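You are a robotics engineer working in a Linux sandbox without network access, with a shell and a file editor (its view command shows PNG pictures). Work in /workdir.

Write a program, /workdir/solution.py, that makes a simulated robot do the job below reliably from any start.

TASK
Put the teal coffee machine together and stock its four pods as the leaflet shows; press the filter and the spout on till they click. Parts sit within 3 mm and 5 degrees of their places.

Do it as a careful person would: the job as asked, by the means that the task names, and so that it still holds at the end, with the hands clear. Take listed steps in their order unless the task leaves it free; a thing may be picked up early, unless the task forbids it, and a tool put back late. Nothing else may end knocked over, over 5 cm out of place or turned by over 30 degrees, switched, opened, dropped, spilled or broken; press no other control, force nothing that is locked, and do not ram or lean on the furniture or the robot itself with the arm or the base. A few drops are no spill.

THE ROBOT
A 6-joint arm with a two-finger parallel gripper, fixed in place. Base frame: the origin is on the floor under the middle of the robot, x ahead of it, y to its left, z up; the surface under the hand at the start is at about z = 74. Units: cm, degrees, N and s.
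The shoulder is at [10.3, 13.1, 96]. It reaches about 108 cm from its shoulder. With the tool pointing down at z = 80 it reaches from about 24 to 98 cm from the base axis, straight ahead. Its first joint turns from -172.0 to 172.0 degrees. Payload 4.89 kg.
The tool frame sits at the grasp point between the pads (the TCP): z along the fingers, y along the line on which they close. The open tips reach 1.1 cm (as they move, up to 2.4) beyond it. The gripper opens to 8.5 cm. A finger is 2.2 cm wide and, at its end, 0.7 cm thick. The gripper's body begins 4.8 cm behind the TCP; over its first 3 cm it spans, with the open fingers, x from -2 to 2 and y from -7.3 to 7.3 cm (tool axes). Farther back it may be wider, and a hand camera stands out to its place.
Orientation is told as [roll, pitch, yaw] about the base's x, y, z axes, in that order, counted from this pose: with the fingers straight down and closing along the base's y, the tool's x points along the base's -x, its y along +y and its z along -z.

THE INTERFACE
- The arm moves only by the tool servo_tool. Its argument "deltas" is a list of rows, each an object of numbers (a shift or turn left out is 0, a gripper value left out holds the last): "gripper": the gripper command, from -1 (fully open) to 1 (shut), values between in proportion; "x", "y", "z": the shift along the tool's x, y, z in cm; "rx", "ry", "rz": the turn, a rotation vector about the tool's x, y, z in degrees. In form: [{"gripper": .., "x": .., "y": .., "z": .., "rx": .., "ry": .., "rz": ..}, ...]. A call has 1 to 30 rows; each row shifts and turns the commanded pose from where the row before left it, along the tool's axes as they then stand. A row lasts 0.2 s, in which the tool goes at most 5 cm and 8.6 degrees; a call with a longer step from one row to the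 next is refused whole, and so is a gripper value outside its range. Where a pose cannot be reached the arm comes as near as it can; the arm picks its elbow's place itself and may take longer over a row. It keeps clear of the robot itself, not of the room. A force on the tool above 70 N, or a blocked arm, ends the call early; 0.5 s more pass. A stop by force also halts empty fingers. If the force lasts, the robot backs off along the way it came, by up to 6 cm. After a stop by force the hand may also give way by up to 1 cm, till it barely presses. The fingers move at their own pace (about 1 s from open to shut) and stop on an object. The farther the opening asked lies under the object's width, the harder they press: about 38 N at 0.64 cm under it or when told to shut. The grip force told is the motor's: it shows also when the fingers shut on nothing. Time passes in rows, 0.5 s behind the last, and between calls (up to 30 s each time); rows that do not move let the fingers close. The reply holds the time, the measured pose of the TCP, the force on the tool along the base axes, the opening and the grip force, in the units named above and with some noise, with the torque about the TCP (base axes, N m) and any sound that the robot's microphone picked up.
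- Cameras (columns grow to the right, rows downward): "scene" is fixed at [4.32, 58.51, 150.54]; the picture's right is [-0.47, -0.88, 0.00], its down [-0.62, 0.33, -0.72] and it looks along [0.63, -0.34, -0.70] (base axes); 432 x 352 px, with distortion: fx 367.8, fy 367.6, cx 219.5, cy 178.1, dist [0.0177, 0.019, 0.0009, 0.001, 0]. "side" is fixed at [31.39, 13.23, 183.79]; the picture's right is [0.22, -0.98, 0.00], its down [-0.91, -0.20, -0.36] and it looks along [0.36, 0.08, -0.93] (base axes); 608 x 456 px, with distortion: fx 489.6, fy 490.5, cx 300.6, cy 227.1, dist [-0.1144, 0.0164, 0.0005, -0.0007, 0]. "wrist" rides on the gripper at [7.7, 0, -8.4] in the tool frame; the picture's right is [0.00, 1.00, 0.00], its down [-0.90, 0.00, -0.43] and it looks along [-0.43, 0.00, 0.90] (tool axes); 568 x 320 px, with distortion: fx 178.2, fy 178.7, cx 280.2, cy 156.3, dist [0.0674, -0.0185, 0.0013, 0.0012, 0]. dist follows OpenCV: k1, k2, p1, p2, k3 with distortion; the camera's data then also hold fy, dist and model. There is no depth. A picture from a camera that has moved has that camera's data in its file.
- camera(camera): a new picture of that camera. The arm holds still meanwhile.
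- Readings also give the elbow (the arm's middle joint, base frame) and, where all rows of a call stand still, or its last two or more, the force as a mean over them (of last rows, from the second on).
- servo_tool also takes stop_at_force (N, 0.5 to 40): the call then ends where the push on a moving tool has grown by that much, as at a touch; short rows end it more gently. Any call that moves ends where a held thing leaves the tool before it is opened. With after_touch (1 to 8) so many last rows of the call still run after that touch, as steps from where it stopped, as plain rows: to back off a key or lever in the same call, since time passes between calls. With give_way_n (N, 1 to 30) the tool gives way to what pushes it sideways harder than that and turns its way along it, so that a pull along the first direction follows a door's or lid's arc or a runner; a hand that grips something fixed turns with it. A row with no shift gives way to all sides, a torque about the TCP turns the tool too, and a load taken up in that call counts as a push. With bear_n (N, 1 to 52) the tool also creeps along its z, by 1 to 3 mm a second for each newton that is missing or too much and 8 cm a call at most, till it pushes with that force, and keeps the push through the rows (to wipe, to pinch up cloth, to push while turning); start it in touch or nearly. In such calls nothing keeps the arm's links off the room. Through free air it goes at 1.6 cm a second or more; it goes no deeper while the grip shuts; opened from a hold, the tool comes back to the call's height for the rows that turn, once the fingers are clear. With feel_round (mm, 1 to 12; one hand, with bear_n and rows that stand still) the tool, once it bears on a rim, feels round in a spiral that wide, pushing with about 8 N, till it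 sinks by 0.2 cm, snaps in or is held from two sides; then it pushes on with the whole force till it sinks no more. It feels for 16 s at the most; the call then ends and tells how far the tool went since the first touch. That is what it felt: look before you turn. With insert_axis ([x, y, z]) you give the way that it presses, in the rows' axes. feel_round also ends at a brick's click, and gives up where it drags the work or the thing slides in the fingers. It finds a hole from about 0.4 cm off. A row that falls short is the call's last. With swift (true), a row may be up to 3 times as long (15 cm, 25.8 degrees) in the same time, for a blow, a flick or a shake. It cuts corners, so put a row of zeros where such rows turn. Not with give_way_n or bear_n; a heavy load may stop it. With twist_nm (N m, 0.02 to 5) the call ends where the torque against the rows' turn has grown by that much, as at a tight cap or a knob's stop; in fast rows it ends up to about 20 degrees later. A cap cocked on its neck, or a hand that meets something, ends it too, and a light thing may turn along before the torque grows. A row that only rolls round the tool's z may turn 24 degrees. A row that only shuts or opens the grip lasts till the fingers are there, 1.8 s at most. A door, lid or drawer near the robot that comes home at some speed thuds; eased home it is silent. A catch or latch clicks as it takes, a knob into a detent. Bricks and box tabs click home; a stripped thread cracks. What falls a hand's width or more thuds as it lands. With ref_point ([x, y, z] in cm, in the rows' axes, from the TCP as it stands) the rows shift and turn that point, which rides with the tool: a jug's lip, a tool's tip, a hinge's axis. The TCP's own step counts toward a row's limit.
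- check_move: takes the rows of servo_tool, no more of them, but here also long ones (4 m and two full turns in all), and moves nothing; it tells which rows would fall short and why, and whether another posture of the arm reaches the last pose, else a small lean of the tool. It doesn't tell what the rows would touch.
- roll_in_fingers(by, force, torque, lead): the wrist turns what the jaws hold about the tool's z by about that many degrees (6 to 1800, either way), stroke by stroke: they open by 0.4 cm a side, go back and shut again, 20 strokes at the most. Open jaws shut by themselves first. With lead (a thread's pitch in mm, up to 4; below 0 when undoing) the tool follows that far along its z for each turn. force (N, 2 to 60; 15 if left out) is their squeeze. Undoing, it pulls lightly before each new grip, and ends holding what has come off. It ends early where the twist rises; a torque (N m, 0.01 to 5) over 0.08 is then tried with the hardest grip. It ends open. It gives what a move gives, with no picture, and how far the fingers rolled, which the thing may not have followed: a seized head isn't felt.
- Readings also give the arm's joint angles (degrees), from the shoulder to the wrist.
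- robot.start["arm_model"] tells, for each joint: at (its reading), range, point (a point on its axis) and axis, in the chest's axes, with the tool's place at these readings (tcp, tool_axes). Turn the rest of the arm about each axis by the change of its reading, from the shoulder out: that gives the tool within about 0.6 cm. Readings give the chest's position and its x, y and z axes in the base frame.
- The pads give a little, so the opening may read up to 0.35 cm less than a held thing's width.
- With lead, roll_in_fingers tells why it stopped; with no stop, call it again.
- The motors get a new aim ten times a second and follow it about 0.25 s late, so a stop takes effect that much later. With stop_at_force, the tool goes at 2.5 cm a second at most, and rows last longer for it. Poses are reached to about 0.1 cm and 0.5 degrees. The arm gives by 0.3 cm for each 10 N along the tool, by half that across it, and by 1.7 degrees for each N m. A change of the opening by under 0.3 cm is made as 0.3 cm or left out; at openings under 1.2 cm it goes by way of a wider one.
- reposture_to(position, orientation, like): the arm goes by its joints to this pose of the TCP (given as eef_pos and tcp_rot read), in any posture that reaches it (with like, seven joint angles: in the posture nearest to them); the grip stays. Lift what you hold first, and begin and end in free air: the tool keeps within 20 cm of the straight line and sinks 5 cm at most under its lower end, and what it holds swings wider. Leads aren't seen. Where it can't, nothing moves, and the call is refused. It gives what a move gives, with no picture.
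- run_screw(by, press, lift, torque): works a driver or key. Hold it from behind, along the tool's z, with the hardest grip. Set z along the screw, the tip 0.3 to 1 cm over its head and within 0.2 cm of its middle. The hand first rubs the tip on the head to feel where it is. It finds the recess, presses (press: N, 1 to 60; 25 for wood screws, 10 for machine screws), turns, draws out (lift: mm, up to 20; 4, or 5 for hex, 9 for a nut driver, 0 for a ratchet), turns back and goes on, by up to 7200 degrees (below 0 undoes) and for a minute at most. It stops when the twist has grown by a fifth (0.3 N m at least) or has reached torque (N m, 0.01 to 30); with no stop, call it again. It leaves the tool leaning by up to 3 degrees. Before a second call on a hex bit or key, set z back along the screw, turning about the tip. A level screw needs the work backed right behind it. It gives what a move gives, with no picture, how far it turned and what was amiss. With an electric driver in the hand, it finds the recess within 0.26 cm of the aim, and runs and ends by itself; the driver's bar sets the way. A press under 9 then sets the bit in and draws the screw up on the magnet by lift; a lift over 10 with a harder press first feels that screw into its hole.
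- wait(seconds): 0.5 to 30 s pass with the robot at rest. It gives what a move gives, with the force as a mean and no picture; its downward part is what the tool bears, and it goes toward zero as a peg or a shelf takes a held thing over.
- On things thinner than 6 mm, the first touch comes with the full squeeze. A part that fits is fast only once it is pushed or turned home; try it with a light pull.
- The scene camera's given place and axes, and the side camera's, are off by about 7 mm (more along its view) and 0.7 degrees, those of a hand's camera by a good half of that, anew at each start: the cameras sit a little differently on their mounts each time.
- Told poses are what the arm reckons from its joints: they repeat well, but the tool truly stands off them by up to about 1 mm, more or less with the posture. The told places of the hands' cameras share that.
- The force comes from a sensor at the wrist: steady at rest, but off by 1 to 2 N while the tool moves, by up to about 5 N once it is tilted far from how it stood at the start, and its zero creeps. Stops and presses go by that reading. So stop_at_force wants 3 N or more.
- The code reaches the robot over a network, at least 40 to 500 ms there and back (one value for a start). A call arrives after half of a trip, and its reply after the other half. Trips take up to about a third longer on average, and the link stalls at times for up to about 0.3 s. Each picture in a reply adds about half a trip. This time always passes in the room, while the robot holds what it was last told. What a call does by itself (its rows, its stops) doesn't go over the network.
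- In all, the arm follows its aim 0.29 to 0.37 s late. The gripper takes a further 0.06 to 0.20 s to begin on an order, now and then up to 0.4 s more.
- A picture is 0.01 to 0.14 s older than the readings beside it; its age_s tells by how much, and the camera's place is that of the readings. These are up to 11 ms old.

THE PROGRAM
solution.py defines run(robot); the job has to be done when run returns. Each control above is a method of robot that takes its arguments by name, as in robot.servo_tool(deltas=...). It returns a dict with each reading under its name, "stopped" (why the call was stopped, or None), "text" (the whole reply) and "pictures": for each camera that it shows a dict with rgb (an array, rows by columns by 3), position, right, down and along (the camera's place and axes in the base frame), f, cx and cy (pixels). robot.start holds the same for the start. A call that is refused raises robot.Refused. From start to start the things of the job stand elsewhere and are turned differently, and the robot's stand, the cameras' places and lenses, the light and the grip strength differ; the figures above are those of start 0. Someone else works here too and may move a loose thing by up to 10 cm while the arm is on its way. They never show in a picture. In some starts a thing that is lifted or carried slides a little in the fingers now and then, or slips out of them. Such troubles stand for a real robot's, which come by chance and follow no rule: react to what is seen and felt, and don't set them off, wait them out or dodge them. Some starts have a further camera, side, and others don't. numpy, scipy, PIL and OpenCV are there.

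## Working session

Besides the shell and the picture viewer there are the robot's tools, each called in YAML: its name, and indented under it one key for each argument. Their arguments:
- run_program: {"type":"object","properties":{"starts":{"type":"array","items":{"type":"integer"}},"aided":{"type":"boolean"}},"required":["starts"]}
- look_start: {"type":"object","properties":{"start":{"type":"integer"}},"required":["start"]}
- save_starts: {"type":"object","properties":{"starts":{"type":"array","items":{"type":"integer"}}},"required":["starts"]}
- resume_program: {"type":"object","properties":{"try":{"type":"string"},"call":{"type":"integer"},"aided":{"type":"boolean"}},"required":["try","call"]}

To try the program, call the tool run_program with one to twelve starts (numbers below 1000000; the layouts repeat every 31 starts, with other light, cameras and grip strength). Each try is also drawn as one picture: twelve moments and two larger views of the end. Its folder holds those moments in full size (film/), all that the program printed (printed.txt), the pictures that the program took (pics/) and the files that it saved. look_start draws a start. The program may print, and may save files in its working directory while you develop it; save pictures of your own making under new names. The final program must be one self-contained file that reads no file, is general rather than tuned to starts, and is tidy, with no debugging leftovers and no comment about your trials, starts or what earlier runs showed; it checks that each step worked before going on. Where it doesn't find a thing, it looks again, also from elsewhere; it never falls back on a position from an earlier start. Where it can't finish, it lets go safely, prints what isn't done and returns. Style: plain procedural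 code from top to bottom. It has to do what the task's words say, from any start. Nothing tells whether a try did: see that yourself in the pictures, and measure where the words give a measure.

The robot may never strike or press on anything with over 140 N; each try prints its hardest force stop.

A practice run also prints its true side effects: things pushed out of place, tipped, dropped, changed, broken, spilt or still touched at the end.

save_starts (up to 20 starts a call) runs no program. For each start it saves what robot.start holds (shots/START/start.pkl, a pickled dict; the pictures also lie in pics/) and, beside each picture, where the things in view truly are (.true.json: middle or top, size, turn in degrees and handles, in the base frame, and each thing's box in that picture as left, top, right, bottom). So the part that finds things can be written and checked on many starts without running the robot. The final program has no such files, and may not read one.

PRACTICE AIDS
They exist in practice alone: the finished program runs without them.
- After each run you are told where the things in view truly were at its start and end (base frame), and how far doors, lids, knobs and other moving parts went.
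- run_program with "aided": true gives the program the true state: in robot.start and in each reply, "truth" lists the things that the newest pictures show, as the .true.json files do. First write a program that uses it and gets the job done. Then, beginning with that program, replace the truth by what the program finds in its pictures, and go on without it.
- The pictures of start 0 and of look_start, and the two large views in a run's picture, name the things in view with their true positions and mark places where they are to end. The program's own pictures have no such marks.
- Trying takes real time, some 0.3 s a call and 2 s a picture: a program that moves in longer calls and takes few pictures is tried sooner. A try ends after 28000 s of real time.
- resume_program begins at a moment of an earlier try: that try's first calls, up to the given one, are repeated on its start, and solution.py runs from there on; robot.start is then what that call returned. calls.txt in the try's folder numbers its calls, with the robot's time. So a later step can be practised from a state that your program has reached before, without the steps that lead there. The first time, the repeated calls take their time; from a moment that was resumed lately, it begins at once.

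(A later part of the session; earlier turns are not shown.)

```bash
cd /workdir && cat src/00_head.py src/10_geom.py src/20_models.py
```

```text
"""Assemble the teal coffee machine and stock its pods, as its leaflet shows.

Every part has a small geometric model.  The hand camera finds the parts by
matching those models' outlines and colours, a planner picks a grasp that the
arm can use both where the part lies and where it belongs (setting the part
down in between where no single grasp will do), and each part is seated by
feel and then checked in a new picture.  Units: cm, degrees, N.
"""
from functools import lru_cache
from types import SimpleNamespace

import cv2
import numpy as np
from scipy.ndimage import gaussian_filter1d, maximum_filter1d, minimum_filter1d
from scipy.spatial import ConvexHull
from scipy.spatial.transform import Rotation


class Trouble(Exception):
    """A step did not work out as planned."""


# ---------------------------------------------------------------- geometry

X, Y, Z = np.eye(3)


def length(v):
    return np.sqrt(np.einsum('...i,...i', v, v))


def unit(v):
    v = np.asarray(v, float)
    return v / (length(v)[..., None] + 1e-12)


def turn(axis, degrees):
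    return Rotation.from_rotvec(np.radians(degrees)[..., None] * np.asarray(axis)).as_matrix()


def pose(position=(0, 0, 0), rotation=np.eye(3)):
    """4 x 4 transform(s) from position(s) and rotation matrices."""
    position, rotation = np.asarray(position, float), np.asarray(rotation, float)
    out = np.zeros(np.broadcast_shapes(position.shape[:-1], rotation.shape[:-2]) + (4, 4))
    out[..., :3, :3], out[..., :3, 3], out[..., 3, 3] = rotation, position, 1
    return out


def spins(count):
    """Equally spaced turns about z."""
    return pose(rotation=turn(Z, np.arange(count) * 360 / count))


def inverse(T):
    back = np.swapaxes(T[..., :3, :3], -1, -2)
    return pose(-(back @ T[..., :3, 3:])[..., 0], back)


def apply(T, points):
    origin = T[:3, 3] if T.ndim == 2 else T[..., None, :3, 3]
    return np.asarray(points, float) @ np.swapaxes(T[..., :3, :3], -1, -2) + origin


def shifted(T, by):
    return pose(T[..., :3, 3] + by, T[..., :3, :3])


def nudged(T, step, pivot=(0, 0, 0)):
    """T shifted by step[:3] and turned by step[3:] about its own point pivot."""
    spin = Rotation.from_rotvec(np.radians(step[3:6])).as_matrix()
    centre = apply(T, pivot)
    return pose(centre + step[:3] + spin @ (T[:3, 3] - centre), spin @ T[:3, :3])


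def step_between(A, B):
    """Shift and rotation vector that take A to B, along A's own axes."""
    D = inverse(A) @ B
    return np.r_[D[:3, 3], Rotation.from_matrix(D[:3, :3]).as_rotvec(degrees=True)]


def straight(A, B, count):
    """Poses on the straight way from A to B, both included."""
    step, share = step_between(A, B), np.linspace(0, 1, count + 1)[:, None]
    return A @ pose(share * step[:3], Rotation.from_rotvec(share * step[3:], True).as_matrix())


def angle_between(A, B):
    trace = (A[..., :3, :3] * B[..., :3, :3]).sum((-1, -2))
    return np.degrees(np.arccos(np.clip((trace - 1) / 2, -1, 1)))


def tilt_of(T):
    return np.degrees(np.arccos(np.clip(T[..., 2, 2], -1, 1)))


def swing(a, b):
    """The smallest rotation that takes direction a to direction b."""
    axis = np.cross(a, b) if abs(a @ b) < 0.999999 else np.cross(a, [0.0, 0.8, 0.6])
    return turn(unit(axis), np.degrees(np.arccos(np.clip(a @ b, -1, 1))))


def outline(hx, hy, r, z, at=(0, 0)):
    """Corners of a rounded rectangle with half sides hx, hy (a circle if both equal r)."""
    r = max(min(r, hx, hy), 0.02)
    steps = 8 if hx == hy else 3
    points = []
    for quarter, (sx, sy) in enumerate([(1, 1), (-1, 1), (-1, -1), (1, -1)]):
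        a = (quarter + np.arange(steps + (hx != hy)) / steps) * np.pi / 2
        points.append(np.c_[at[0] + sx * (hx - r) + r * np.cos(a),
                            at[1] + sy * (hy - r) + r * np.sin(a), np.full(len(a), z)])
    return np.concatenate(points)


def ring(r, z, at=(0, 0)):
    return outline(r, r, r, z, at)


def block(hx, hy, r, z0, z1, colour=None, at=(0, 0), bevel=0.0, foot=0.0, taper=0.0, wall=0.0):
    """An upright rounded block, bevelled at top and foot; with a wall it is open at the top."""
    levels = sorted({(foot, z0), (0.0, z0 + foot), (taper, z1 - bevel), (taper + bevel, z1)})
    corners = np.concatenate([outline(hx - d, hy - d, r - d, z, at) for d, z in levels])
    hull = ConvexHull(corners)
    half = np.array([hx - taper / 2, hy - taper / 2, (z1 - z0) / 2])
    return SimpleNamespace(hull=hull, planes=np.unique(hull.equations.round(5), axis=0),
                           centre=np.array([*at, (z0 + z1) / 2]), half=half,
                           rounding=min(r, *half[:2]), wall=wall, colour=colour,
                           radius=length(half) + taper)


def post(r, z0, z1, colour=None, **shape):
    return block(r, r, r, z0, z1, colour, **shape)


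def distance_to(solid, points):
    """Signed distance of points from a block."""
    offset = np.abs(points - solid.centre) - solid.half
    x, y, end = offset[..., 0] + solid.rounding, offset[..., 1] + solid.rounding, offset[..., 2]
    side = np.hypot(x.clip(0), y.clip(0)) + np.minimum(np.maximum(x, y), 0) - solid.rounding
    if solid.wall:
        side = np.maximum(side, -side - solid.wall)
    return np.hypot(side.clip(0), end.clip(0)) + np.minimum(np.maximum(side, end), 0)


def hidden_by(solid, eye, points):
    """Which points a block hides from the eye (both in the block's frame)."""
    rays = eye - points
    nearest = np.clip(((solid.centre - points) * rays).sum(1) / (rays * rays).sum(1), 0, 1)
    close = length(points + nearest[:, None] * rays - solid.centre) < solid.radius
    out = np.zeros(len(points), bool)
    if close.any():
        height = points[close] @ solid.planes[:, :3].T + solid.planes[:, 3] + 0.03
        climb = rays[close] @ solid.planes[:, :3].T + 1e-12
        enter = np.where(climb < 0, -height / climb, 0).max(1)
        leave = np.where(climb > 0, -height / climb, 1)
        open_top = (solid.wall > 0) & (solid.planes[leave.argmin(1), 2] > 0.9)
        out[close] = (enter < leave.min(1)) & ~(open_top & (height.max(1) < 0))
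    return out


def edge_samples(blocks, lines, spacing):
    """Points along all edges, with their direction, two face normals and share of length."""
    edges = []
    for hull in [solid.hull for solid in blocks]:
        normals = hull.equations[:, :3]
        edges += [(*hull.points[np.delete(face, k)], normals[i], normals[j])
                  for i, face in enumerate(hull.simplices) for k, j in enumerate(hull.neighbors[i])
                  if i < j and normals[i] @ normals[j] < 0.9999]
    for line in lines:
        edges += [(a, b, Z, -Z) for a, b in zip(line, np.roll(line, -1, 0))]
    rows = []
    for a, b, first, second in edges:
        count = int(np.ceil(length(b - a) / spacing - 0.01))
        rows += [np.r_[a + (b - a) * (k + 0.5) / count, unit(b - a), first, second,
                       length(b - a) / count] for k in range(count)]
    rows = np.array(rows)
    return SimpleNamespace(at=rows[:, :3], along=rows[:, 3:6], first=rows[:, 6:9],
                           second=rows[:, 9:12], length=rows[:, 12])


def skin_samples(blocks, count):
    """Points spread evenly over the blocks' faces, with their normal and colour."""
    random = np.random.default_rng(0)
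    faces = np.concatenate([b.hull.points[b.hull.simplices] for b in blocks])
    normals = np.concatenate([b.hull.equations[:, :3] for b in blocks])
    colours = np.concatenate([[b.colour or ''] * len(b.hull.simplices) for b in blocks])
    area = np.cumsum(length(np.cross(faces[:, 1] - faces[:, 0], faces[:, 2] - faces[:, 0])))
    chosen = np.searchsorted(area, (np.arange(count) + 0.5) * area[-1] / count)
    at = (random.dirichlet([1, 1, 1], count)[:, :, None] * faces[chosen]).sum(1)
    return SimpleNamespace(at=at, normal=normals[chosen], colour=colours[chosen])

# ---------------------------------------------------------------- the things

TABLE = 74.0        # height of the table top
TRAY = 0.4          # height of a tray's floor over it
PLATE = 2.2         # height of the machine's base plate
STAND = 1.6         # height of the block that the spout may rest on
ROUND = 24          # turns that stand for a round part's symmetry


def model(blocks, lines=(), turns=2, grips=(0,), spacing=0.35):
    """A thing made of blocks.  Its origin is under its middle and its long side runs along y."""
    lines = list(lines) + [outline(b.half[0] - b.wall, b.half[1] - b.wall, b.rounding - b.wall,
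                                   b.centre[2] + b.half[2] + 0.01, b.centre) for b in blocks if b.wall]
    corners = np.concatenate([b.hull.points for b in blocks])
    centre = (corners.min(0) + corners.max(0)) / 2
    return SimpleNamespace(
        blocks=blocks, turns=turns, corners=corners,
        grips=[blocks[k] if isinstance(k, int) else k for k in grips],
        centre=centre, radius=length(corners - centre).max(),
        balance=np.average([b.centre for b in blocks], 0, [b.half.prod() for b in blocks]),
        edges=edge_samples(blocks, lines, spacing), skin=skin_samples(blocks, 400))


def handle(z, colour):
    return block(0.69, 1.99, 0.35, z, z + 1.4, colour, bevel=0.2)


def rim(at, hx, hy, r=0.45):
    return block(hx + 0.35, hy + 0.35, r + 0.35, PLATE, PLATE + 0.5, at=at, wall=0.22)


def lid(hx, hy, colour):
    return model([block(hx, hy, 0.45, 0.6, 0.9, colour), handle(0.9, colour),
                  block(hx - 0.28, hy - 0.28, 0.25, 0, 0.6, foot=0.2)], grips=[1, 0])


def pod(colour):
    return model([post(1.5, 0.17, 2.78, colour, taper=0.3, bevel=0.42), post(1.85, 0, 0.17, colour)],
                 turns=ROUND)


POD_RINGS = {'red': (-6.9, -8.5), 'green': (-11.9, -8.5),
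             'purple': (-6.9, -3.5), 'gold': (-11.9, -3.5)}
JUG, BOX, DRIP, TANK, TOWER, PEG = (0.5, -6.2), (-10.2, 6.2), (10, -6.8), (-0.5, 6), (10, 6), (10, -1.2)

MODELS = {
    'machine': model(
        [block(14.58, 11.78, 1.4, 0.42, PLATE, 'black', bevel=0.18), block(9, 7, 1, 0, 0.42),
         block(3.98, 5.19, 0.82, PLATE, 16.2, 'teal', TOWER),
         block(3.68, 4.88, 0.5, 16.2, 17.0, None, TOWER, bevel=0.18),
         block(2.2, 1.65, 0.3, 11.2, 13.2, 'teal', (10, -0.84)),
         block(0.68, 0.48, 0.1, 13.2, 14.7, None, PEG, bevel=0.25),
         rim(JUG, 2.9, 2.9, 2.9), rim(BOX, 2.8, 4.0), rim(DRIP, 2.9, 3.8), rim(TANK, 2.9, 4.7)],
        [ring(r, z, at) for at in POD_RINGS.values() for r, z in ((2.3, 2.68), (1.94, 2.57))],
        turns=1, spacing=0.5),
    'leaflet': model([block(21, 14.85, 0.1, -0.2, 0, 'white')],
                     [outline(4.2, 3.35, 0.4, 0, (12, -10.35)), outline(3.9, 3.15, 0, 0, (-16.1, -10.55))],
                     turns=1, spacing=1.0),
    'jug': model([post(2.9, 0, 7.5, 'steel', wall=0.28)], turns=ROUND),
    'pod box': model([block(2.8, 4.0, 0.45, 0, 8, 'grey', wall=0.22)]),
    'drip tray': model([block(2.9, 3.8, 0.45, 0, 2.2, 'grey', wall=0.22)],
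                       [outline(2.66, 3.56, 0.2, 0.3)]),
    'whisk': model([post(1.9, 0, 0.65, 'steel', bevel=0.15), post(0.76, 0.65, 1.7, 'white'),
                    post(0.65, 1.7, 6.2, 'white', bevel=0.2)], turns=ROUND, grips=[2]),
    'float': model([post(0.8, 0, 2.8, 'red', bevel=0.2)], turns=ROUND),
    'round lid': model([post(2.9, 0.6, 0.9, 'black'), post(0.89, 0.9, 2.4, 'black', bevel=0.2),
                        post(2.55, 0, 0.6, foot=0.2)], turns=ROUND, grips=[1]),
    'box lid': lid(2.8, 4.0, 'grey'),
    'cup grid': model(
        [block(0.23, 3.8, 0.1, 0.6, 1.7, 'steel', (x, 0)) for x in (-2.65, 2.65)]
        + [block(2.5, 0.2, 0.02, 0.8, 0.9, 'steel', (0, side * y))
           for side in (-1, 1) for y in (1.2, 2.0, 2.8, 3.6)]
        + [block(0.15, 3.5, 0.1, 0, 0.6, None, (x, 0)) for x in (-2.45, 2.45)],
        grips=[block(2.88, 3.8, 0.1, 0.6, 1.7)]),
    'tank': model([block(2.9, 4.7, 0.5, 0, 14, 'clear', wall=0.15)]),
    'filter': model([post(1.6, 0, 7, 'white', bevel=0.2, foot=0.3),
                     post(0.7, 7, 12.7, 'blue', bevel=0.2)], turns=ROUND, grips=[1, 0]),
    'tank lid': lid(2.9, 4.7, 'black'),
    'brew unit': model([block(2.53, 3.74, 0.3, 0, 5.05, 'black', bevel=0.25),
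                        block(0.7, 2.0, 0.4, 5.05, 6.6, 'orange', bevel=0.2)],
                       [ring(0.57, 5.3, (x, y)) for x in (-1.6, 1.6) for y in (-2.5, 2.5)],
                       grips=[1, 0]),
    'hood': model([block(4.0, 5.2, 0.8, 0, 3.7, 'teal', bevel=0.2), handle(3.7, 'steel')], grips=[1]),
    'spout': model([block(1.8, 3.8, 0.55, 1.6, 2.8, 'teal', bevel=0.3),
                    block(1.4, 3.57, 0.2, 0, 1.6, None, (0, 0.12)),
                    post(0.47, -1.1, 0, 'black', at=(0, -2.5), foot=0.15)], turns=1),
    **{colour + ' pod': pod(colour) for colour in POD_RINGS},
}
MARKS = {   # dark marks that tell a part's ends apart: place, outward normal, step to the lighter sides
    'float': [((0, 0, 0), -Z, 0.6 * X), ((0, 0, 0), -Z, 0.6 * Y)],
    'spout': [((1.4 * s, 1.3, z), s * X, 0.4 * Y) for s in (-1, 1) for z in (0.3, 0.7, 1.1)]
    + [((0.47 * s, -2.5, -0.5), s * X, 0.9 * Y) for s in (-1, 1)]
    + [((0, -2.97, -0.5), -Y, 0.9 * X), ((0, -2.5, -1.1), -Z, 0.9 * X), ((0, 2.5, 0), -Z, 1.1 * X)]}
TOPPLY = ('float', 'spout')                          # these may lie any way up
LEAFLET_LEAN = pose((0, 7.43, 13.06), turn(X, 60))   # the sheet, from the middle of its foot
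ROOM = [block(200, 20, 1, 0, 200, at=(0, 36)),       # the wall and its shelf, from there too
        block(200, 30, 1, 69, 100, at=(0, 12))]
TABLE_TOP = (-31, 88), (-58, 18)                     # and the table's edges


def seat(at, z, on, depth, click=False):
    """A part's place on the machine, what carries it there, and how deep it goes in."""
    return SimpleNamespace(place=pose((*at, z)), on=on, depth=depth, click=click)


STEPS = {   # in the leaflet's order
    'drip tray': seat(DRIP, PLATE, 'machine', 0.6),
    'jug': seat(JUG, PLATE, 'machine', 0.6),
    'pod box': seat(BOX, PLATE, 'machine', 0.6),
    'float': seat(DRIP, PLATE + 0.3, 'drip tray', 1.9),
    'whisk': seat(JUG, PLATE + 0.3, 'jug', 7.2),
    'cup grid': seat(DRIP, PLATE + 1.6, 'drip tray', 1.5),
    'round lid': seat(JUG, PLATE + 6.9, 'jug', 0.6),
    'box lid': seat(BOX, PLATE + 7.4, 'pod box', 0.6),
    'tank': seat(TANK, PLATE, 'machine', 0.6),
    'filter': seat(TANK, PLATE + 0.3, 'tank', 13.7, click=True),
    'tank lid': seat(TANK, PLATE + 13.4, 'tank', 0.6),
    'brew unit': seat(TOWER, 12.0, 'machine', 5.0),
    'hood': seat(TOWER, 16.2, 'machine', 2.4),
    'spout': seat((PEG[0], PEG[1] - 2.5), 13.2, 'machine', 1.5, click=True),
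    **{colour + ' pod': seat(at, PLATE, 'machine', 0.6) for colour, at in POD_RINGS.items()},
}
```

```bash
cd /workdir && cat src/30_arm.py src/40_camera.py
```

```text
# ---------------------------------------------------------------- the arm

SHOULDER = np.array([6.0, 0.0, 96.0])
UPPER, FORE, OFFSET, WRIST, HAND = 42.5, 39.2, 13.4, 10.0, 24.2
LOWEST = np.radians([-150, -45, 4, -40, 20, -164])
HIGHEST = np.radians([150, 108, 150, 250, 160, 164])
WIDEST = 8.5
DOWNWARD = np.diag([-1.0, 1.0, -1.0])


def arm_points(joints):
    """The tool's pose, the elbow, the forearm's end and the wrist's middle for joint angles."""
    q = np.moveaxis(joints, -1, 0)[..., None]
    out = X * np.cos(q[0]) + Y * np.sin(q[0])
    left = np.cross(Z, out)
    pitch = q[1] + q[2] - q[3]
    upper, fore, back, link = [out * np.sin(a) + Z * np.cos(a)
                               for a in (q[1], q[1] + q[2], pitch, pitch + np.pi / 2)]
    elbow = SHOULDER + UPPER * upper
    end = elbow + FORE * fore
    wrist = end + OFFSET * left + WRIST * link
    z = left * np.cos(q[4]) - back * np.sin(q[4])
    x = -link * np.cos(q[5]) - np.cross(z, link) * np.sin(q[5])
    tool = pose(wrist + HAND * z, np.stack([x, np.cross(z, x), z], -1))
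    return SimpleNamespace(tool=tool, elbow=elbow, end=end, wrist=wrist, left=left, link=link)


def joints_for(tools):
    """Joint angles for tool poses, and whether the arm can take them."""
    x, z = tools[..., :3, 0], tools[..., :3, 2]
    wrist = tools[..., :3, 3] - HAND * z - SHOULDER
    q0 = (np.arctan2(wrist[..., 1], wrist[..., 0])
          - np.arcsin(np.minimum(OFFSET / length(wrist[..., :2]), 1)))
    out = X * np.cos(q0)[..., None] + Y * np.sin(q0)[..., None]
    left = np.cross(Z, out)
    link = unit(np.cross(z, left))
    end = wrist - WRIST * link
    r, h = (end * out).sum(-1), end[..., 2]
    q2 = np.arccos(np.clip((r * r + h * h - UPPER ** 2 - FORE ** 2) / (2 * UPPER * FORE), -1, 1))
    q1 = np.arctan2(r, h) - np.arctan2(FORE * np.sin(q2), UPPER + FORE * np.cos(q2))
    q3 = q1 + q2 - np.arctan2(-link[..., 2], (link * out).sum(-1))
    q4 = np.arccos(np.clip((z * left).sum(-1), -1, 1))
    q5 = np.arctan2(-(x * np.cross(z, link)).sum(-1), -(x * link).sum(-1))
    joints = np.stack([q0, q1, q2, q3, q4, q5], -1)
    return joints, ((joints > LOWEST) & (joints < HIGHEST)).all(-1)


def tip_depth(width):
    """How far the finger tips reach beyond the TCP at an opening."""
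    return np.sqrt(5.75 ** 2 - (width / 2 - 0.57) ** 2) - 3.3


def ball_row(a, b, radius, count):
    return np.c_[np.linspace(a, b, count), np.full(count, radius)]


@lru_cache(None)
def hand_balls(width):
    """Balls (x, y, z, radius) that fill the gripper and its camera at an opening."""
    tip, half = tip_depth(width), width / 2
    bend = np.interp(width, [0, WIDEST], [0.68, -0.12])
    knee_y, knee_z = 3.06 + 3.17 * np.cos(bend), -8.35 + 3.17 * np.sin(bend)
    balls = [ball_row([0, 0, -10.2], [0, 0, -26], 3.95, 8),
             ball_row([4.5, 0, -11.5], [6.5, 0, -10.5], 1.1, 2),
             ball_row([-4.3, 0, -9.3], [-4.3, 0, -11.7], 2.2, 2), [[8.3, 0, -9.7, 2.4]]]
    for s in (-1, 1):
        pad = s * (half + 0.38)
        balls += [ball_row([x, pad, tip - 0.35], [x, pad, tip - 3.6], 0.38, 6)
                  for x in (-0.75, 0, 0.75)]
        for x in (-0.7, 0.7):
            balls += [ball_row([x, s * (half + 0.9), tip - 3.2], [x, s * (half + 2.4), tip - 5], 0.7, 3),
                      ball_row([x, s * (half + 2.5), tip - 5.9], [x, s * knee_y, knee_z], 0.75, 4)]
        balls += [ball_row([x, s * (half + 0.75), tip - 4.45], [x, s * 1.6, -7.4], 0.7, 4)
                  for x in (-1.3, 0, 1.3)]
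        balls += [[[0, s * 4.4, -8.2, 1.3], [0, s * 1.3, -7.0, 2.1]]]
    return np.concatenate(balls)


def gap_to(blocks, T, centres, radii):
    """For each row of balls, its least distance from the blocks at T (exact below 6 cm)."""
    gaps = np.full(centres.shape[:2], 6.0)
    for solid in blocks:
        near = length(centres - apply(T, solid.centre)) < solid.radius + radii + 6
        if near.any():
            local = apply(inverse(T), centres[near])
            distance = distance_to(solid, local) - np.broadcast_to(radii, near.shape)[near]
            gaps[near] = np.minimum(gaps[near], distance)
    return gaps.min(1)


def bench(w):
    """The frame of table and wall, at the leaflet's foot."""
    return w.where['leaflet'] @ inverse(LEAFLET_LEAN)


def room_for(w, centres, radii, ignore=()):
    """For each row of balls, its least distance from the known things and the wall."""
    gap = gap_to(ROOM, bench(w), centres, radii) if 'leaflet' in w.where else np.full(len(centres), 6.0)
    low, high = centres.min((0, 1)) - 6 - np.max(radii), centres.max((0, 1)) + 6 + np.max(radii)
    for name, T in w.where.items():
        thing = MODELS[name]
        middle = apply(T, thing.centre)
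        if name not in ignore and length(middle - middle.clip(low, high)) < thing.radius:
            gap = np.minimum(gap, gap_to(thing.blocks, T, centres, radii))
    return gap


def clearance(w, tools, width, load=None, ignore=()):
    """The room left round arm, hand and load at each tool pose; -9 where the arm can't go."""
    joints, able = joints_for(tools)
    gaps = np.full(len(tools), -9.0)
    if not able.any():
        return gaps
    tools, arm = tools[able], arm_points(joints[able])
    balls = hand_balls(round(width, 1))
    if load is not None:
        balls = np.r_[balls, np.c_[load, np.zeros(len(load))]]
    forearm = np.linspace(arm.elbow, arm.end, 10, axis=1)[:, 3:]
    links = np.stack([arm.end + k * arm.left for k in (-2.5, 4, 7.5, 10.5)]
                     + [arm.wrist - k * arm.link for k in (3.3, 6.6, 10, 12.5)], 1)
    centres = np.concatenate([apply(tools, balls[:, :3]), forearm, links], 1)
    radii = np.r_[balls[:, 3], np.full(15, 4.6)]
    gap = (centres[..., 2] - radii).min(1) - w.floor
    own = apply(tools, [[0, 0, 0], [0, 0, -9], [8, 0, -10]])
    gap = np.minimum(gap, length(own[:, :, None] - forearm[:, None]).min((1, 2)) - 10)
    gap = np.minimum(gap, length(own[..., :2] - SHOULDER[:2]).min(1) - 24)
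    gaps[able] = np.minimum(gap, room_for(w, centres, radii, ignore))
    return gaps


def load_points(w):
    """Points on the held part, in the tool's frame."""
    if w.held is None:
        return None
    thing = MODELS[w.held.name]
    return apply(w.held.pose, np.r_[thing.corners[::3], thing.skin.at[::4]])


def note_reply(w, reply):
    """Keep the newest readings, and notice if the held part is gone."""
    w.reply = reply
    rotation = Rotation.from_euler('xyz', reply['tcp_rot'], degrees=True).as_matrix() @ DOWNWARD
    w.tool = pose(reply['eef_pos'], rotation)
    w.width = float(np.clip(reply['gripper_width'], 0, WIDEST))
    if w.held and w.width < w.held.width / 2:
        name, w.held = w.held.name, None
        w.hint[name] = w.tool[:3, 3]
        raise Trouble(f'the {name} slipped out of the fingers')


def servo(w, tools, settle=2, **options):
    """Send the tool through these poses, one per row.  False if it was stopped on the way.

    w.aim follows the commanded pose, which the arm meets only to about a millimetre."""
    tools = list(tools) + [tools[-1]] * settle
    for first in range(0, len(tools), 30):
        way = [w.aim] + tools[first:first + 30]
        rows = [dict(zip(('x', 'y', 'z', 'rx', 'ry', 'rz'), step_between(a, b).tolist()))
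                for a, b in zip(way, way[1:])]
        reply = w.robot.servo_tool(deltas=rows, **options)
        w.aim = way[-1]
        if reply['stopped']:
            fine = np.concatenate([straight(a, b, 20) for a, b in zip(way, way[1:])])
            w.aim = fine[length(fine[:, :3, 3] - reply['eef_pos']).argmin()]
        note_reply(w, reply)
        if reply['stopped']:
            break
    if length(w.tool[:3, 3] - w.aim[:3, 3]) > 0.18 or angle_between(w.tool, w.aim) > 0.8:
        w.aim = w.tool
    return not reply['stopped']


def slide(w, goal, stride, **options):
    """Move in a straight line, in rows no longer than stride."""
    step = step_between(w.aim, goal)
    count = int(max(length(step[:3]) / stride, length(step[3:]) / min(4 * stride, 7))) + 1
    return servo(w, straight(w.aim, goal, count)[1:], **options)


def set_opening(w, width):
    command = float(np.clip(1 - 2 * width / WIDEST, -1, 1))
    note_reply(w, w.robot.servo_tool(deltas=[{'gripper': command}]))


def way_up(tool, direction):
    """Poses that rise from a tool pose, drawn in where the arm would be over-stretched."""
    tools = [tool]
    while tools[-1][2, 3] < TABLE + 42 and len(tools) < 90:
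        inward = unit((SHOULDER - tools[-1][:3, 3]) * [1, 1, 0])
        rise = direction if len(tools) < 16 else Z
        options = shifted(tools[-1], 0.6 * unit(rise + np.arange(0, 3, 0.25)[:, None] * inward))
        able = joints_for(options)[1]
        if not able.any():
            break
        tools.append(options[able.argmax()])
    return np.array(tools)


def joint_line(a, b):
    ends = joints_for(np.array([a, b]))[0]
    count = int(np.abs(ends[1] - ends[0]) @ [90, 80, 60, 30, 30, 14] / 0.8) + 2
    tools = arm_points(np.linspace(*ends, count)).tool
    tools[0], tools[-1] = a, b
    return tools


def plan_path(w, goal):
    """Up, across and down to the goal: tool poses and the room at each, or None."""
    def room(tools):
        return clearance(w, tools, w.width, load_points(w))

    ends = []
    for tool in (w.aim, goal):
        ways = []
        for direction in (Z, -tool[:3, 2]):
            tools = way_up(tool, direction)
            gaps = room(tools)
            free = np.argmin(np.r_[gaps >= min(gaps[0] - 0.15, 0.5), False])
            ways.append((tools[:max(free, 1)], gaps[:max(free, 1)]))
        ends.append(max(ways, key=lambda way: way[0][-1, 2, 3] + 2 * way[1][:12].clip(0, 2).mean()))
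    (up, up_gaps), (down, down_gaps) = ends
    for margin in (3.5, 1.2):
        for height in np.arange(min(up[0, 2, 3], down[0, 2, 3]), TABLE + 46, 3.0):
            i, j = [min(np.searchsorted(way[:, 2, 3], height), len(way) - 1) for way in (up, down)]
            across = joint_line(up[i], down[j])
            gaps = room(across)
            from_end = 0.8 * np.minimum(np.arange(len(gaps)), np.arange(len(gaps))[::-1])
            least = max(min(gaps[0], gaps[-1]) - 0.2, 0.5)
            if (gaps >= np.minimum(margin, least + 0.1 * from_end)).all():
                return (np.concatenate([up[:i], across, down[:j][::-1]]),
                        np.concatenate([up_gaps[:i], gaps, down_gaps[:j][::-1]]))
    return None


def travel(w, goal):
    """Go to a tool pose round the things, slowly where they are near.  False if there is no way."""
    path = plan_path(w, goal)
    if path is None:
        return False
    tools, gaps = path
    stride = np.clip(0.6 * minimum_filter1d(gaps, 7), 0.6, 4.0)
    steps = np.maximum(length(np.diff(tools[:, :3, 3], axis=0)),
                       angle_between(tools[1:], tools[:-1]) * 4.0 / 7.5)
    along = np.r_[0, np.cumsum(steps)]
    stride = np.minimum(stride, 0.7 + 0.6 * np.minimum(along, along[-1] - along))
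    clock = np.r_[0, np.cumsum(steps / stride[1:])]
    marks = np.interp(np.linspace(0, clock[-1], int(clock[-1]) + 2)[1:], clock, np.arange(len(tools)))
    rows = []
    for mark in marks:
        k = min(int(mark), len(tools) - 2)
        rows.append(straight(tools[k], tools[k + 1], 20)[round(20 * (mark - k))])
    if not servo(w, rows[:-1] + [goal]) and length(w.tool[:3, 3] - goal[:3, 3]) > 0.5:
        raise Trouble(f"the arm was stopped on its way ({w.reply['stopped']})")
    return True

# ---------------------------------------------------------------- the hand camera


def project(w, view, points):
    """Pixels of points in a view, and whether the view shows them clear of the hand."""
    local = apply(inverse(view.tool @ w.mount), points)
    depth = np.maximum(local[..., 2], 0.4 * length(local))
    x, y = local[..., 0] / depth, local[..., 1] / depth
    k1, k2, p1, p2, k3 = view.distortion
    rr = x * x + y * y
    stretch = 1 + rr * (k1 + rr * (k2 + rr * k3))
    u = (x * stretch + 2 * p1 * x * y + p2 * (rr + 2 * x * x)) * view.lens[0, 0] + view.lens[0, 2]
    v = (y * stretch + 2 * p2 * x * y + p1 * (rr + 2 * y * y)) * view.lens[1, 1] + view.lens[1, 2]
    rows, columns = view.free.shape
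    shown = view.free[v.round().clip(0, rows - 1).astype(int), u.round().clip(0, columns - 1).astype(int)]
    return np.stack([u, v], -1).astype(np.float32), shown & (depth == local[..., 2])


def eye_of(w, view):
    return (view.tool @ w.mount)[:3, 3]


def sample(image, pixels):
    return cv2.remap(image, pixels, None, cv2.INTER_LINEAR, borderMode=cv2.BORDER_REPLICATE)


def view_from(w, picture):
    """A picture of the hand camera, with the tool's pose and the pixels the hand leaves free."""
    rows, columns = picture['rgb'].shape[:2]
    lens = np.array([[picture['f'], 0, picture['cx']],
                     [0, picture.get('fy', picture['f']), picture['cy']], [0, 0, 1]])
    distortion = np.array(picture.get('dist', np.zeros(5)), float)
    grid = np.mgrid[0.5:rows:2, 0.5:columns:2][::-1].reshape(2, -1).T
    rays = unit(np.c_[cv2.undistortPoints(grid[:, None], lens, distortion)[:, 0], np.ones(len(grid))])
    balls = hand_balls(round(w.width, 1))
    centres = apply(inverse(w.mount), balls[:, :3])
    seen = centres[:, 2] > balls[:, 3] * 0.5
    limits = np.sqrt((length(centres) ** 2 - (balls[:, 3] + w.mount_doubt) ** 2).clip(0))
    covered = (rays @ centres[seen].T > limits[seen]).any(1).reshape((rows + 1) // 2, -1)
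    free = cv2.resize((~covered).astype(np.uint8), (columns, rows), interpolation=cv2.INTER_NEAREST)
    free = cv2.erode(free, np.ones((5, 5)), borderValue=0).astype(bool)
    image = cv2.GaussianBlur(picture['rgb'].astype(np.float32), (0, 0), 0.5)
    return SimpleNamespace(tool=w.tool, lens=lens, distortion=distortion, free=free, image=image,
                           load={w.held.name: w.tool @ w.held.pose} if w.held else {})


def look(w):
    return view_from(w, w.robot.camera(camera='wrist')['pictures']['wrist'])


def hidden(eye, points, where):
    """Which points the things at these poses hide from the eye."""
    out = np.zeros(len(points), bool)
    if not len(points):
        return out
    middle = points.mean(0)
    spread = length(points - middle).max()
    for name, T in where.items():
        thing = MODELS[name]
        centre = apply(T, thing.centre)
        share = np.clip((centre - middle) @ (eye - middle) / length(eye - middle) ** 2, 0, 1)
        if length(middle + share * (eye - middle) - centre) < thing.radius + spread:
            back = inverse(T)
            for solid in thing.blocks:
                if solid.colour != 'clear':
                    out[~out] = hidden_by(solid, apply(back, eye), apply(back, points[~out]))
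    return out


def look_at(w, point, distance, elevation, unlike=(), side=None, wrist=None, ignore=()):
    """Move the camera to where it sees a point from about that far and that high, and look.

    It keeps away from the directions of the views in unlike, near the direction side and
    near the wrist angle wrist."""
    azimuth, rise, scale, roll = [a.ravel() for a in np.meshgrid(
        np.arange(0, 360, 30), np.clip(elevation + np.array([0, -12, 12, -25, 25, -40]), 12, 89),
        [1, 1.25, 1.6], np.arange(0, 360, 30))]
    facing = turn(Z, azimuth) @ turn(Y, 90.0 + rise) @ turn(Z, roll)
    towards = facing[:, :, 2]
    eyes = point - towards * (distance * scale)[:, None]
    tools = pose(eyes, facing @ turn(X, -8.0)) @ inverse(w.mount)
    joints, able = joints_for(tools)
    cost = (np.abs(rise - elevation) / 12 + 4 * (scale - 1) + 1.5 * (1 + tools[:, 2, 2])
            + np.abs(joints - joints_for(w.aim)[0]) @ [0.5, 0.5, 0.3, 0.3, 0.3, 0.3])
    for view in unlike:
        cost += 5 * np.exp(8 * (towards @ unit(point - eye_of(w, view)) - 1))
    if side is not None:
        cost += 8 * (1 + towards @ side)
    if wrist is not None:
        cost += 2 * np.abs(joints[:, 5] - np.radians(wrist))
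    order = np.argsort(cost)
    order = order[able[order]][:600]
    others = {name: T for name, T in w.where.items() if name not in ignore}
    order = order[clearance(w, tools[order], w.width, load_points(w)) > 2.0]
    for k in [k for k in order[:150] if not hidden(eyes[k], point[None], others)[0]][:4]:
        if travel(w, tools[k]):
            return look(w)
    raise Trouble('no place to look from can be reached')
```

```bash
cd /workdir && cat src/50_vision.py src/55_find.py
```

```text
# ---------------------------------------------------------------- seeing the things

COLOURS = {   # ranges of hue (degrees, from -30), saturation and value
    'black': (-30, 330, 0, 1, 0, 0.33), 'grey': (-30, 330, 0, 0.27, 0.14, 0.8),
    'white': (-30, 330, 0, 0.42, 0.42, 1), 'red': (-30, 14, 0.45, 1, 0.2, 1),
    'orange': (14, 40, 0.5, 1, 0.15, 1), 'gold': (31, 60, 0.42, 1, 0.25, 1),
    'green': (80, 155, 0.3, 1, 0.12, 1), 'teal': (145, 210, 0.17, 1, 0.05, 0.7),
    'clear': (110, 235, 0.04, 0.65, 0.2, 1), 'blue': (200, 240, 0.35, 1, 0.15, 1),
    'purple': (250, 320, 0.25, 1, 0.12, 1), 'table': (10, 70, 0.06, 0.9, 0.36, 1)}


def has_colour(rgb, colour):
    hue, saturation, value = cv2.split(cv2.cvtColor(rgb.clip(0, 255) / 255, cv2.COLOR_RGB2HSV))
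    channels = ((hue + 30) % 360 - 30, saturation, value)
    limits = COLOURS[colour]
    return np.all([(c >= low) & (c <= high)
                   for c, low, high in zip(channels, limits[::2], limits[1::2])], 0)


def unhidden(w, view, name, T, points):
    """Pixels of a thing's points, and which of them the view shows."""
    pixels, shown = project(w, view, points)
    shown[shown] = ~hidden(eye_of(w, view), points[shown], {**w.where, **view.load, name: T})
    return pixels, shown


def edge_profiles(w, view, name, T, reach):
    """The picture's contrast across each visible piece of a thing's outline, in half pixels."""
    edges, camera = MODELS[name].edges, view.tool @ w.mount
    sight = apply(inverse(T), camera[:3, 3]) - edges.at
    chosen = np.nonzero((sight * edges.first).sum(1) * (sight * edges.second).sum(1) < 0)[0]
    points = apply(T, edges.at[chosen])
    pixels, shown = unhidden(w, view, name, T, points)
    chosen, points, pixels = chosen[shown], points[shown], pixels[shown]
    if len(chosen) < 4:
        return None
    tangent = project(w, view, points + 0.1 * edges.along[chosen] @ T[:3, :3].T)[0] - pixels
    weight = np.minimum(10 * length(tangent) * edges.length[chosen], 4)
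    tangent = unit(tangent)
    normal = tangent[:, ::-1] * [1, -1]
    local = apply(inverse(camera), points)
    slope = np.c_[normal, -(normal * local[:, :2]).sum(1) / local[:, 2]] * view.lens[0, 0] / local[:, 2:]
    across = np.arange(-reach - 0.5, reach + 0.6, 0.5)[:, None] * normal[:, None] + pixels[:, None]
    strips = [cv2.remap(view.image, (across + k * tangent[:, None]).astype(np.float32), None,
                        cv2.INTER_CUBIC, borderMode=cv2.BORDER_REPLICATE) for k in (-1, 0, 1)]
    strip = sum(strips) / 3
    contrast = length(strip[:, 2:] - strip[:, :-2])
    lengthwise = length(strips[2] - strips[0])[:, 1:-1] / 2
    crest = contrast / (maximum_filter1d(contrast, 7, axis=1) + 1e-6)
    return SimpleNamespace(points=points, slope=slope @ camera[:3, :3].T, weight=weight, contrast=contrast,
                           ridge=crest ** 3 * ((contrast - lengthwise - 1) / (contrast + 4)).clip(0))


def outline_in(w, views, name, T, reach):
    """The edge profiles of all views together, or None where none shows the thing."""
    parts = [vars(p) for p in (edge_profiles(w, view, name, T, reach) for view in views) if p]
    return parts and SimpleNamespace(**{k: np.concatenate([p[k] for p in parts]) for k in parts[0]})


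def nearest_edges(seen):
    """For each profile, how many pixels off its edge lies and how far it is to be trusted."""
    offsets = (np.arange(seen.ridge.shape[1]) - seen.ridge.shape[1] // 2) / 2
    peak = (seen.ridge * np.exp(-offsets ** 2 / 8))[:, 1:-1].argmax(1) + 1
    rows = np.arange(len(peak))
    a, b, c = [seen.contrast[rows, peak + k] for k in (-1, 0, 1)]
    offset = offsets[peak] + 0.25 * np.clip((c - a) / np.maximum(2 * b - a - c, 1e-3), -2, 2)
    return offset, seen.weight * seen.ridge[rows, peak] / (1 + (offset / 0.8) ** 2)


def levers(seen, centre):
    """Pixels by which each edge moves for a cm of shift and a degree of turn about a centre."""
    return np.c_[seen.slope, np.radians(np.cross(seen.points - centre, seen.slope))]


def refine(w, views, name, T, spread, frame=np.eye(3), pivot=None):
    """Fit a thing's outline to the views.  spread: the doubt in shift and turn along frame."""
    pivot = MODELS[name].centre if pivot is None else pivot
    scale = np.kron(np.eye(2), frame) * np.asarray(spread, float)
    seen = outline_in(w, views, name, T, 1)
    if not seen:
        return T
    reach = int(np.clip(2.5 * length(levers(seen, apply(T, pivot)) @ scale).max(), 3, 30))
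    seen = outline_in(w, views, name, T, reach)
    effect = (2 * levers(seen, apply(T, pivot)) @ scale).astype(np.float32)
    random, best = np.random.default_rng(0), np.zeros(6)
    for width in (1.2, 0.5, 0.2):
        ridge = gaussian_filter1d(seen.ridge, 0.5 + 0.15 * reach * width, axis=1)
        trials = best + width * random.normal(size=(500, 6)) * (np.arange(500) > 0)[:, None]
        columns = (effect @ trials.T + 2 * reach + 0.5).astype(int).clip(0, 4 * reach)
        votes = seen.weight @ np.take_along_axis(ridge, columns, 1) / seen.weight.sum()
        best = trials[(votes - 0.003 * (trials ** 2).sum(1)).argmax()]
    for _ in range(3):
        fitted = nudged(T, scale @ best, pivot)
        seen = outline_in(w, views, name, fitted, 3)
        if not seen:
            return T
        offset, trust = nearest_edges(seen)
        effect = levers(seen, apply(fitted, pivot)) @ scale
        weighted = 0.25 * effect.T * trust
        best = best + np.linalg.solve(weighted @ effect + np.eye(6), weighted @ offset - best)
    return nudged(T, scale @ best, pivot)


def likeness(w, views, name, T):
    """How well the views bear out a thing at a pose: 0 to 1, and how many pixels of outline show."""
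    seen = outline_in(w, views, name, T, 3)
    if not seen:
        return 0.0, 0.0
    edges = np.average(seen.ridge[:, 5:8].max(1), weights=seen.weight)
    skin, right = MODELS[name].skin, [np.ones(1)]
    points, normals = apply(T, skin.at), skin.normal @ T[:3, :3].T
    for view in views:
        pixels, shown = unhidden(w, view, name, T, points)
        shown &= (unit(eye_of(w, view) - points) * normals).sum(1) > 0.4
        for colour in set(skin.colour[shown]) & set(COLOURS):
            right.append(has_colour(sample(view.image, pixels[None, shown & (skin.colour == colour)]), colour)[0])
    return edges * min(1.0, 0.2 + np.concatenate(right).mean()), seen.weight.sum()


@lru_cache(None)
def resting_poses(name):
    """The ways a thing can rest on a level surface at z = 0, the most upright first."""
    thing = MODELS[name]
    if name == 'leaflet':
        return [LEAFLET_LEAN]
    hull = ConvexHull(thing.corners)
    found = []
    for plane in sorted(np.unique(hull.equations.round(4), axis=0).tolist(), key=lambda p: p[2]):
        down = unit(plane[:3])
        T = pose(-plane[3] * Z - swing(down, -Z) @ thing.centre * [1, 1, 0], swing(down, -Z))
        corners = apply(T, thing.corners)
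        feet = corners[corners[:, 2] < 0.06, :2] - apply(T, thing.balance)[:2]
        steady = ConvexHull(feet, qhull_options='QJ').equations[:, 2].max() < -0.05
        alike = [(spins(thing.turns)[:, :3, :3] @ -other[2, :3] @ down).max() > 0.97 for other in found]
        if steady and not any(alike):
            found.append(T)
    return found + [pose(STAND * Z)] * (name == 'spout')


@lru_cache(None)
def top_view(name, index):
    """Edge points with their heading, and coloured points, of a resting thing from above."""
    thing, T = MODELS[name], resting_poses(name)[index]
    edges, skin, up = thing.edges, thing.skin, T[2, :3]
    first, second = edges.first @ up, edges.second @ up
    rim = (np.maximum(first, second) > 0.15) & (np.minimum(first, second) <= 0.15)
    rim &= (np.abs(edges.along @ up) < 0.9) & ~hidden(500 * Z, apply(T, edges.at), {name: T})
    total = np.cumsum(edges.length * rim)
    count = int(min(10 + 12 * thing.radius, 200))
    chosen = np.searchsorted(total, (np.arange(count) + 0.5) * total[-1] / count)
    along = edges.along[chosen] @ T[:3, :3].T
    top = (skin.normal @ up > 0.4) & np.isin(skin.colour, list(COLOURS))
    top = np.nonzero(top & ~hidden(500 * Z, apply(T, skin.at), {name: T}))[0]
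    top = top[::len(top) // 24 + 1]
    return (apply(T, edges.at[chosen]), np.degrees(np.arctan2(along[:, 1], along[:, 0])),
            apply(T, skin.at[top]), skin.colour[top])


def flat_pictures(w, views, centre, half, cell, height):
    """The views laid on a level square round centre, each with the trust due to its cells."""
    steps = np.arange(-half, half + 1) * cell
    grid = np.stack(np.broadcast_arrays(centre[0] + steps, centre[1] + steps[:, None], height), -1)
    images, trusts = [], []
    for view in views:
        pixels, shown = project(w, view, grid)
        sight = eye_of(w, view) - grid
        images.append(sample(view.image, pixels))
        trusts.append(shown * sight[..., 2].clip(0) ** 4 / length(sight) ** 6)
    trusts = np.array(trusts, np.float32)
    return images, trusts / (trusts.sum(0) + 1e-9)


def edge_field(image):
    """Edge strength and direction as complex numbers whose angle is twice the edge's heading."""
    gx, gy = cv2.Sobel(image, -1, 1, 0, scale=1 / 8), cv2.Sobel(image, -1, 0, 1, scale=1 / 8)
    field = (gy * gy - gx * gx).sum(-1) - 2j * (gx * gy).sum(-1)
    return field / (np.abs(field) + 8 * np.sqrt(np.abs(field)) + 16)


def candidates(w, views, names, centre, radius, fallen=False, floor=TABLE + TRAY / 2):
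    """Likely poses of things resting within radius of centre: (score, name, pose), best first."""
    size = max(MODELS[name].radius for name in names)
    cell = max(0.3, size / 30)
    inner, border = int(radius / cell), int(1.5 * size / cell) + 2

    @lru_cache(None)
    def level(k):
        images, trusts = flat_pictures(w, views, centre, inner + border, cell, floor + 2 * cell * k)
        return images, trusts, sum(edge_field(image) * t for image, t in zip(images, trusts))

    @lru_cache(None)
    def layer(k, cue):
        images, trusts, field = level(k)
        if cue in COLOURS:
            return sum(has_colour(image, cue) * t for image, t in zip(images, trusts))
        facing = (field * np.exp(-2j * np.radians(15 * cue))).real.astype(np.float32)
        return cv2.GaussianBlur(facing, (0, 0), 0.6)

    def mean_over(points, cues):
        total = np.zeros((2 * inner + 1, 2 * inner + 1), np.float32)
        for (x, y, k), cue in zip(np.rint(points / [cell, cell, 2 * cell]).astype(int).tolist(), cues):
            total += layer(k, cue)[border + y:border + y + len(total), border + x:border + x + len(total)]
        return total / len(points)

    found = []
    for name in names:
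        thing = MODELS[name]
        for index, rest in enumerate(resting_poses(name)[:None if fallen or name in TOPPLY else 1]):
            points, headings, spots, colours = top_view(name, index)
            period = 360 / thing.turns if abs(rest[2, 2]) > 0.999 else 360
            yaws = np.arange(0, period, 15 if period == 15 else min(130 * cell / thing.radius, 15))
            scores = []
            for yaw, spin in zip(yaws, turn(Z, yaws)):
                score = mean_over(points @ spin.T, (np.rint((headings + yaw) / 15).astype(int) % 12).tolist())
                if len(spots):
                    score *= 0.2 + 0.8 * mean_over(spots @ spin.T, colours)
                scores.append(score)
            score, best_yaw = np.max(scores, 0), yaws[np.argmax(scores, 0)]
            for _ in range(3):
                y, x = np.unravel_index(score.argmax(), score.shape)
                at = [centre[0] + (x - inner) * cell, centre[1] + (y - inner) * cell, floor]
                found.append((score[y, x] * (1 if rest[2, 2] > 0.9 else 0.55), name, pose(at, turn(Z, best_yaw[y, x])) @ rest))
                cv2.circle(score, (int(x), int(y)), 6, -1, -1)
    return sorted(found, key=lambda item: -item[0])


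def calibrate(w, views, names):
    """Fit the camera's seat on the hand, so that all views agree on where the things are."""
    scale = np.r_[0.4, 0.4, 0.8, 0.5, 0.5, 0.5, np.tile([1, 1, 0.3, 0.3, 0.3, 3], len(names))]
    total = np.zeros(len(scale))
    for first in (True, False, False, False):
        normal, pull = np.eye(len(scale)), -total
        for k, name in enumerate(names, 1):
            T = w.where[name]
            for view in views:
                own = T
                if first and name == 'machine':
                    own = refine(w, [view], name, T, [0.5, 0.5, 0.4, 0.7, 0.7, 1])
                seen = edge_profiles(w, view, name, own, 3)
                if seen:
                    offset, trust = nearest_edges(seen)
                    offset += (seen.slope * (seen.points - apply(T @ inverse(own), seen.points))).sum(1)
                    camera = view.tool @ w.mount
                    effect = np.zeros((len(offset), len(scale)))
                    effect[:, :6] = -levers(seen, camera[:3, 3]) @ np.kron(np.eye(2), camera[:3, :3])
                    effect[:, 6 * k:6 * k + 6] = levers(seen, T[:3, 3])
                    weighted = 0.25 * (effect * scale).T * trust
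                    normal, pull = normal + weighted @ effect * scale, pull + weighted @ offset
        step = np.linalg.solve(normal, pull)
        total = total + step
        steps = (scale * step).reshape(-1, 6)
        w.mount = w.mount @ nudged(np.eye(4), steps[0])
        w.where.update({name: nudged(w.where[name], step) for name, step in zip(names, steps[1:])})


def overlap(name, T, other, place):
    """How deep two things at these poses would reach into each other."""
    return max(-distance_to(solid, apply(inverse(A) @ B, MODELS[b].skin.at)).min()
               for a, A, b, B in ((name, T, other, place), (other, place, name, T))
               for solid in MODELS[a].blocks)


def matches(w, views, names, centre, radius, fallen=False, floor=TABLE + TRAY / 2):
    """The things' likely poses near centre, fitted to the views: (merit, name, pose)."""
    found, tried = [], dict.fromkeys(names, 0)
    for score, name, T in candidates(w, views, names, centre, radius, fallen, floor):
        tried[name] += 1
        if score > 0.1 and tried[name] <= 6:
            size, lean = max(0.3, MODELS[name].radius / 20), 5 if name == 'spout' else 0.7
            T = refine(w, views, name, T, [size, size, 0.2, lean, lean, min(4, 40 / MODELS[name].radius)])
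            found.append((likeness(w, views, name, T)[0] * np.sqrt(score), name, T))
    return found


def note_place(w, name, T):
    """Keep where a thing is.  What is seated on the machine goes with the machine."""
    w.where[name] = T
    if name == 'machine':
        w.where.update({part: T @ place for part, place in w.seated.items()})


def adopt(w, found, least):
    """Take the best matches first, each thing once, and none where another thing is."""
    taken = []
    for merit, name, T in sorted(found, key=lambda item: -item[0]):
        near = [other for other, place in w.where.items()
                if other != name and not (name == 'machine' and other in w.seated)
                and length(place[:3, 3] - T[:3, 3]) < 2 * (MODELS[name].radius + MODELS[other].radius)]
        if merit > least and name not in taken and all(overlap(name, T, o, w.where[o]) < 0.35 for o in near):
            note_place(w, name, T)
            taken.append(name)
    return taken


def table_spots(w, step, inset):
    """A grid of points on the table."""
    xs, ys = [np.arange(low + inset, high - inset + 0.1, step) for low, high in TABLE_TOP]
    return apply(bench(w), [(x, y, 0) for x in xs for y in ys]) * [1, 1, 0] + TABLE * Z


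def search(w, name, near, everywhere=True):
    """Look for a thing round a point, then all over the table.  Returns the views that show it."""
    spots = table_spots(w, 17, 8)
    spots = spots[np.argsort(length(spots - near))] if everywhere else []
    large = MODELS[name].radius > 10
    for spot in [near * [1, 1, 0] + TABLE * Z, *spots]:
        views = []
        for elevation in (85, 62, 62):
            views.append(look_at(w, spot + 4 * Z, 36 if large else 25, elevation, views, ignore=w.where))
        found = matches(w, views, [name], spot, 15, not large)
        if not large and length((spot - w.where['machine'][:3, 3])[:2]) < 30:
            found += matches(w, views, [name], spot, 15, True, TABLE + PLATE + 0.2)
        if adopt(w, found, 0.17):
            return views
    return None


def review(w, view, skip=()):
    """Find again whatever this view shows to have left its place."""
    for name in [name for name in w.where if name not in w.seated and name not in skip]:
        thing, T = MODELS[name], w.where[name]
        shown = unhidden(w, view, name, T, apply(T, thing.skin.at))[1].mean()
        if shown > 0.2 and length(eye_of(w, view) - T[:3, 3]) < 30 + thing.radius:
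            fitted = refine(w, [view], name, T, [0.15, 0.15, 0.1, 0.2, 0.2, 1])
            if likeness(w, [view], name, fitted)[0] < 0.2:
                search(w, name, apply(T, thing.centre), everywhere=False)


def survey(w):
    """Find the machine and the leaflet, calibrate the camera on the machine, and find the parts."""
    views = []
    for bearings in ((-38, 0, 38), (76, 19, -19, -76)):
        for bearing in bearings:
            if travel(w, pose(rotation=turn(Z, bearing)) @ pose((52, 0, TABLE + 36), turn(Y, -20) @ DOWNWARD)):
                views.append(look(w))
        for name in ('machine', 'leaflet'):
            adopt(w, matches(w, views, [name], (55, 0), 70, floor=TABLE), 0.2)
        if len(w.where) == 2:
            break
    else:
        raise Trouble('the machine and its leaflet were not both found')

    w.floor = TABLE + 16
    for _ in range(4):
        middle, close = apply(w.where['machine'], 4 * Z), []
        for wrist, elevation in ((-110, 60), (0, 85), (110, 60), (0, 45)):
            close.append(look_at(w, middle, 27, elevation, close, wrist=wrist, ignore=['machine']))
        adopt(w, matches(w, close, ['machine'], middle, 14, floor=TABLE), 0.1)
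        told_mount = w.mount
        calibrate(w, close, ['machine'])
        if min(likeness(w, [view], 'machine', w.where['machine'])[0] for view in close) > 0.35:
            break
        w.mount = told_mount

    found, beside = [], apply(inverse(bench(w)), middle)[0]
    for side in (-1, 1):
        tray = [look_at(w, apply(bench(w), (beside + side * x, y, 4)), 26, 85)
                for x, y in ((28, -26), (28, -10), (41, -8), (41, -24))]
        found += matches(w, tray, list(STEPS), apply(bench(w), (beside + side * 34, -18, 0)), 27)
        close += tray
    adopt(w, found, 0.15)
    calibrate(w, close, [name for name in w.where if name != 'leaflet'])
    adopt(w, matches(w, views + close, ['leaflet'], bench(w)[:3, 3], 6, floor=TABLE), 0.2)
    w.mount_doubt = 0.2
    for name in [name for name in STEPS if name not in w.where]:
        if not search(w, name, middle):
            raise Trouble(f'the {name} was not found')
    w.floor = TABLE + TRAY
```

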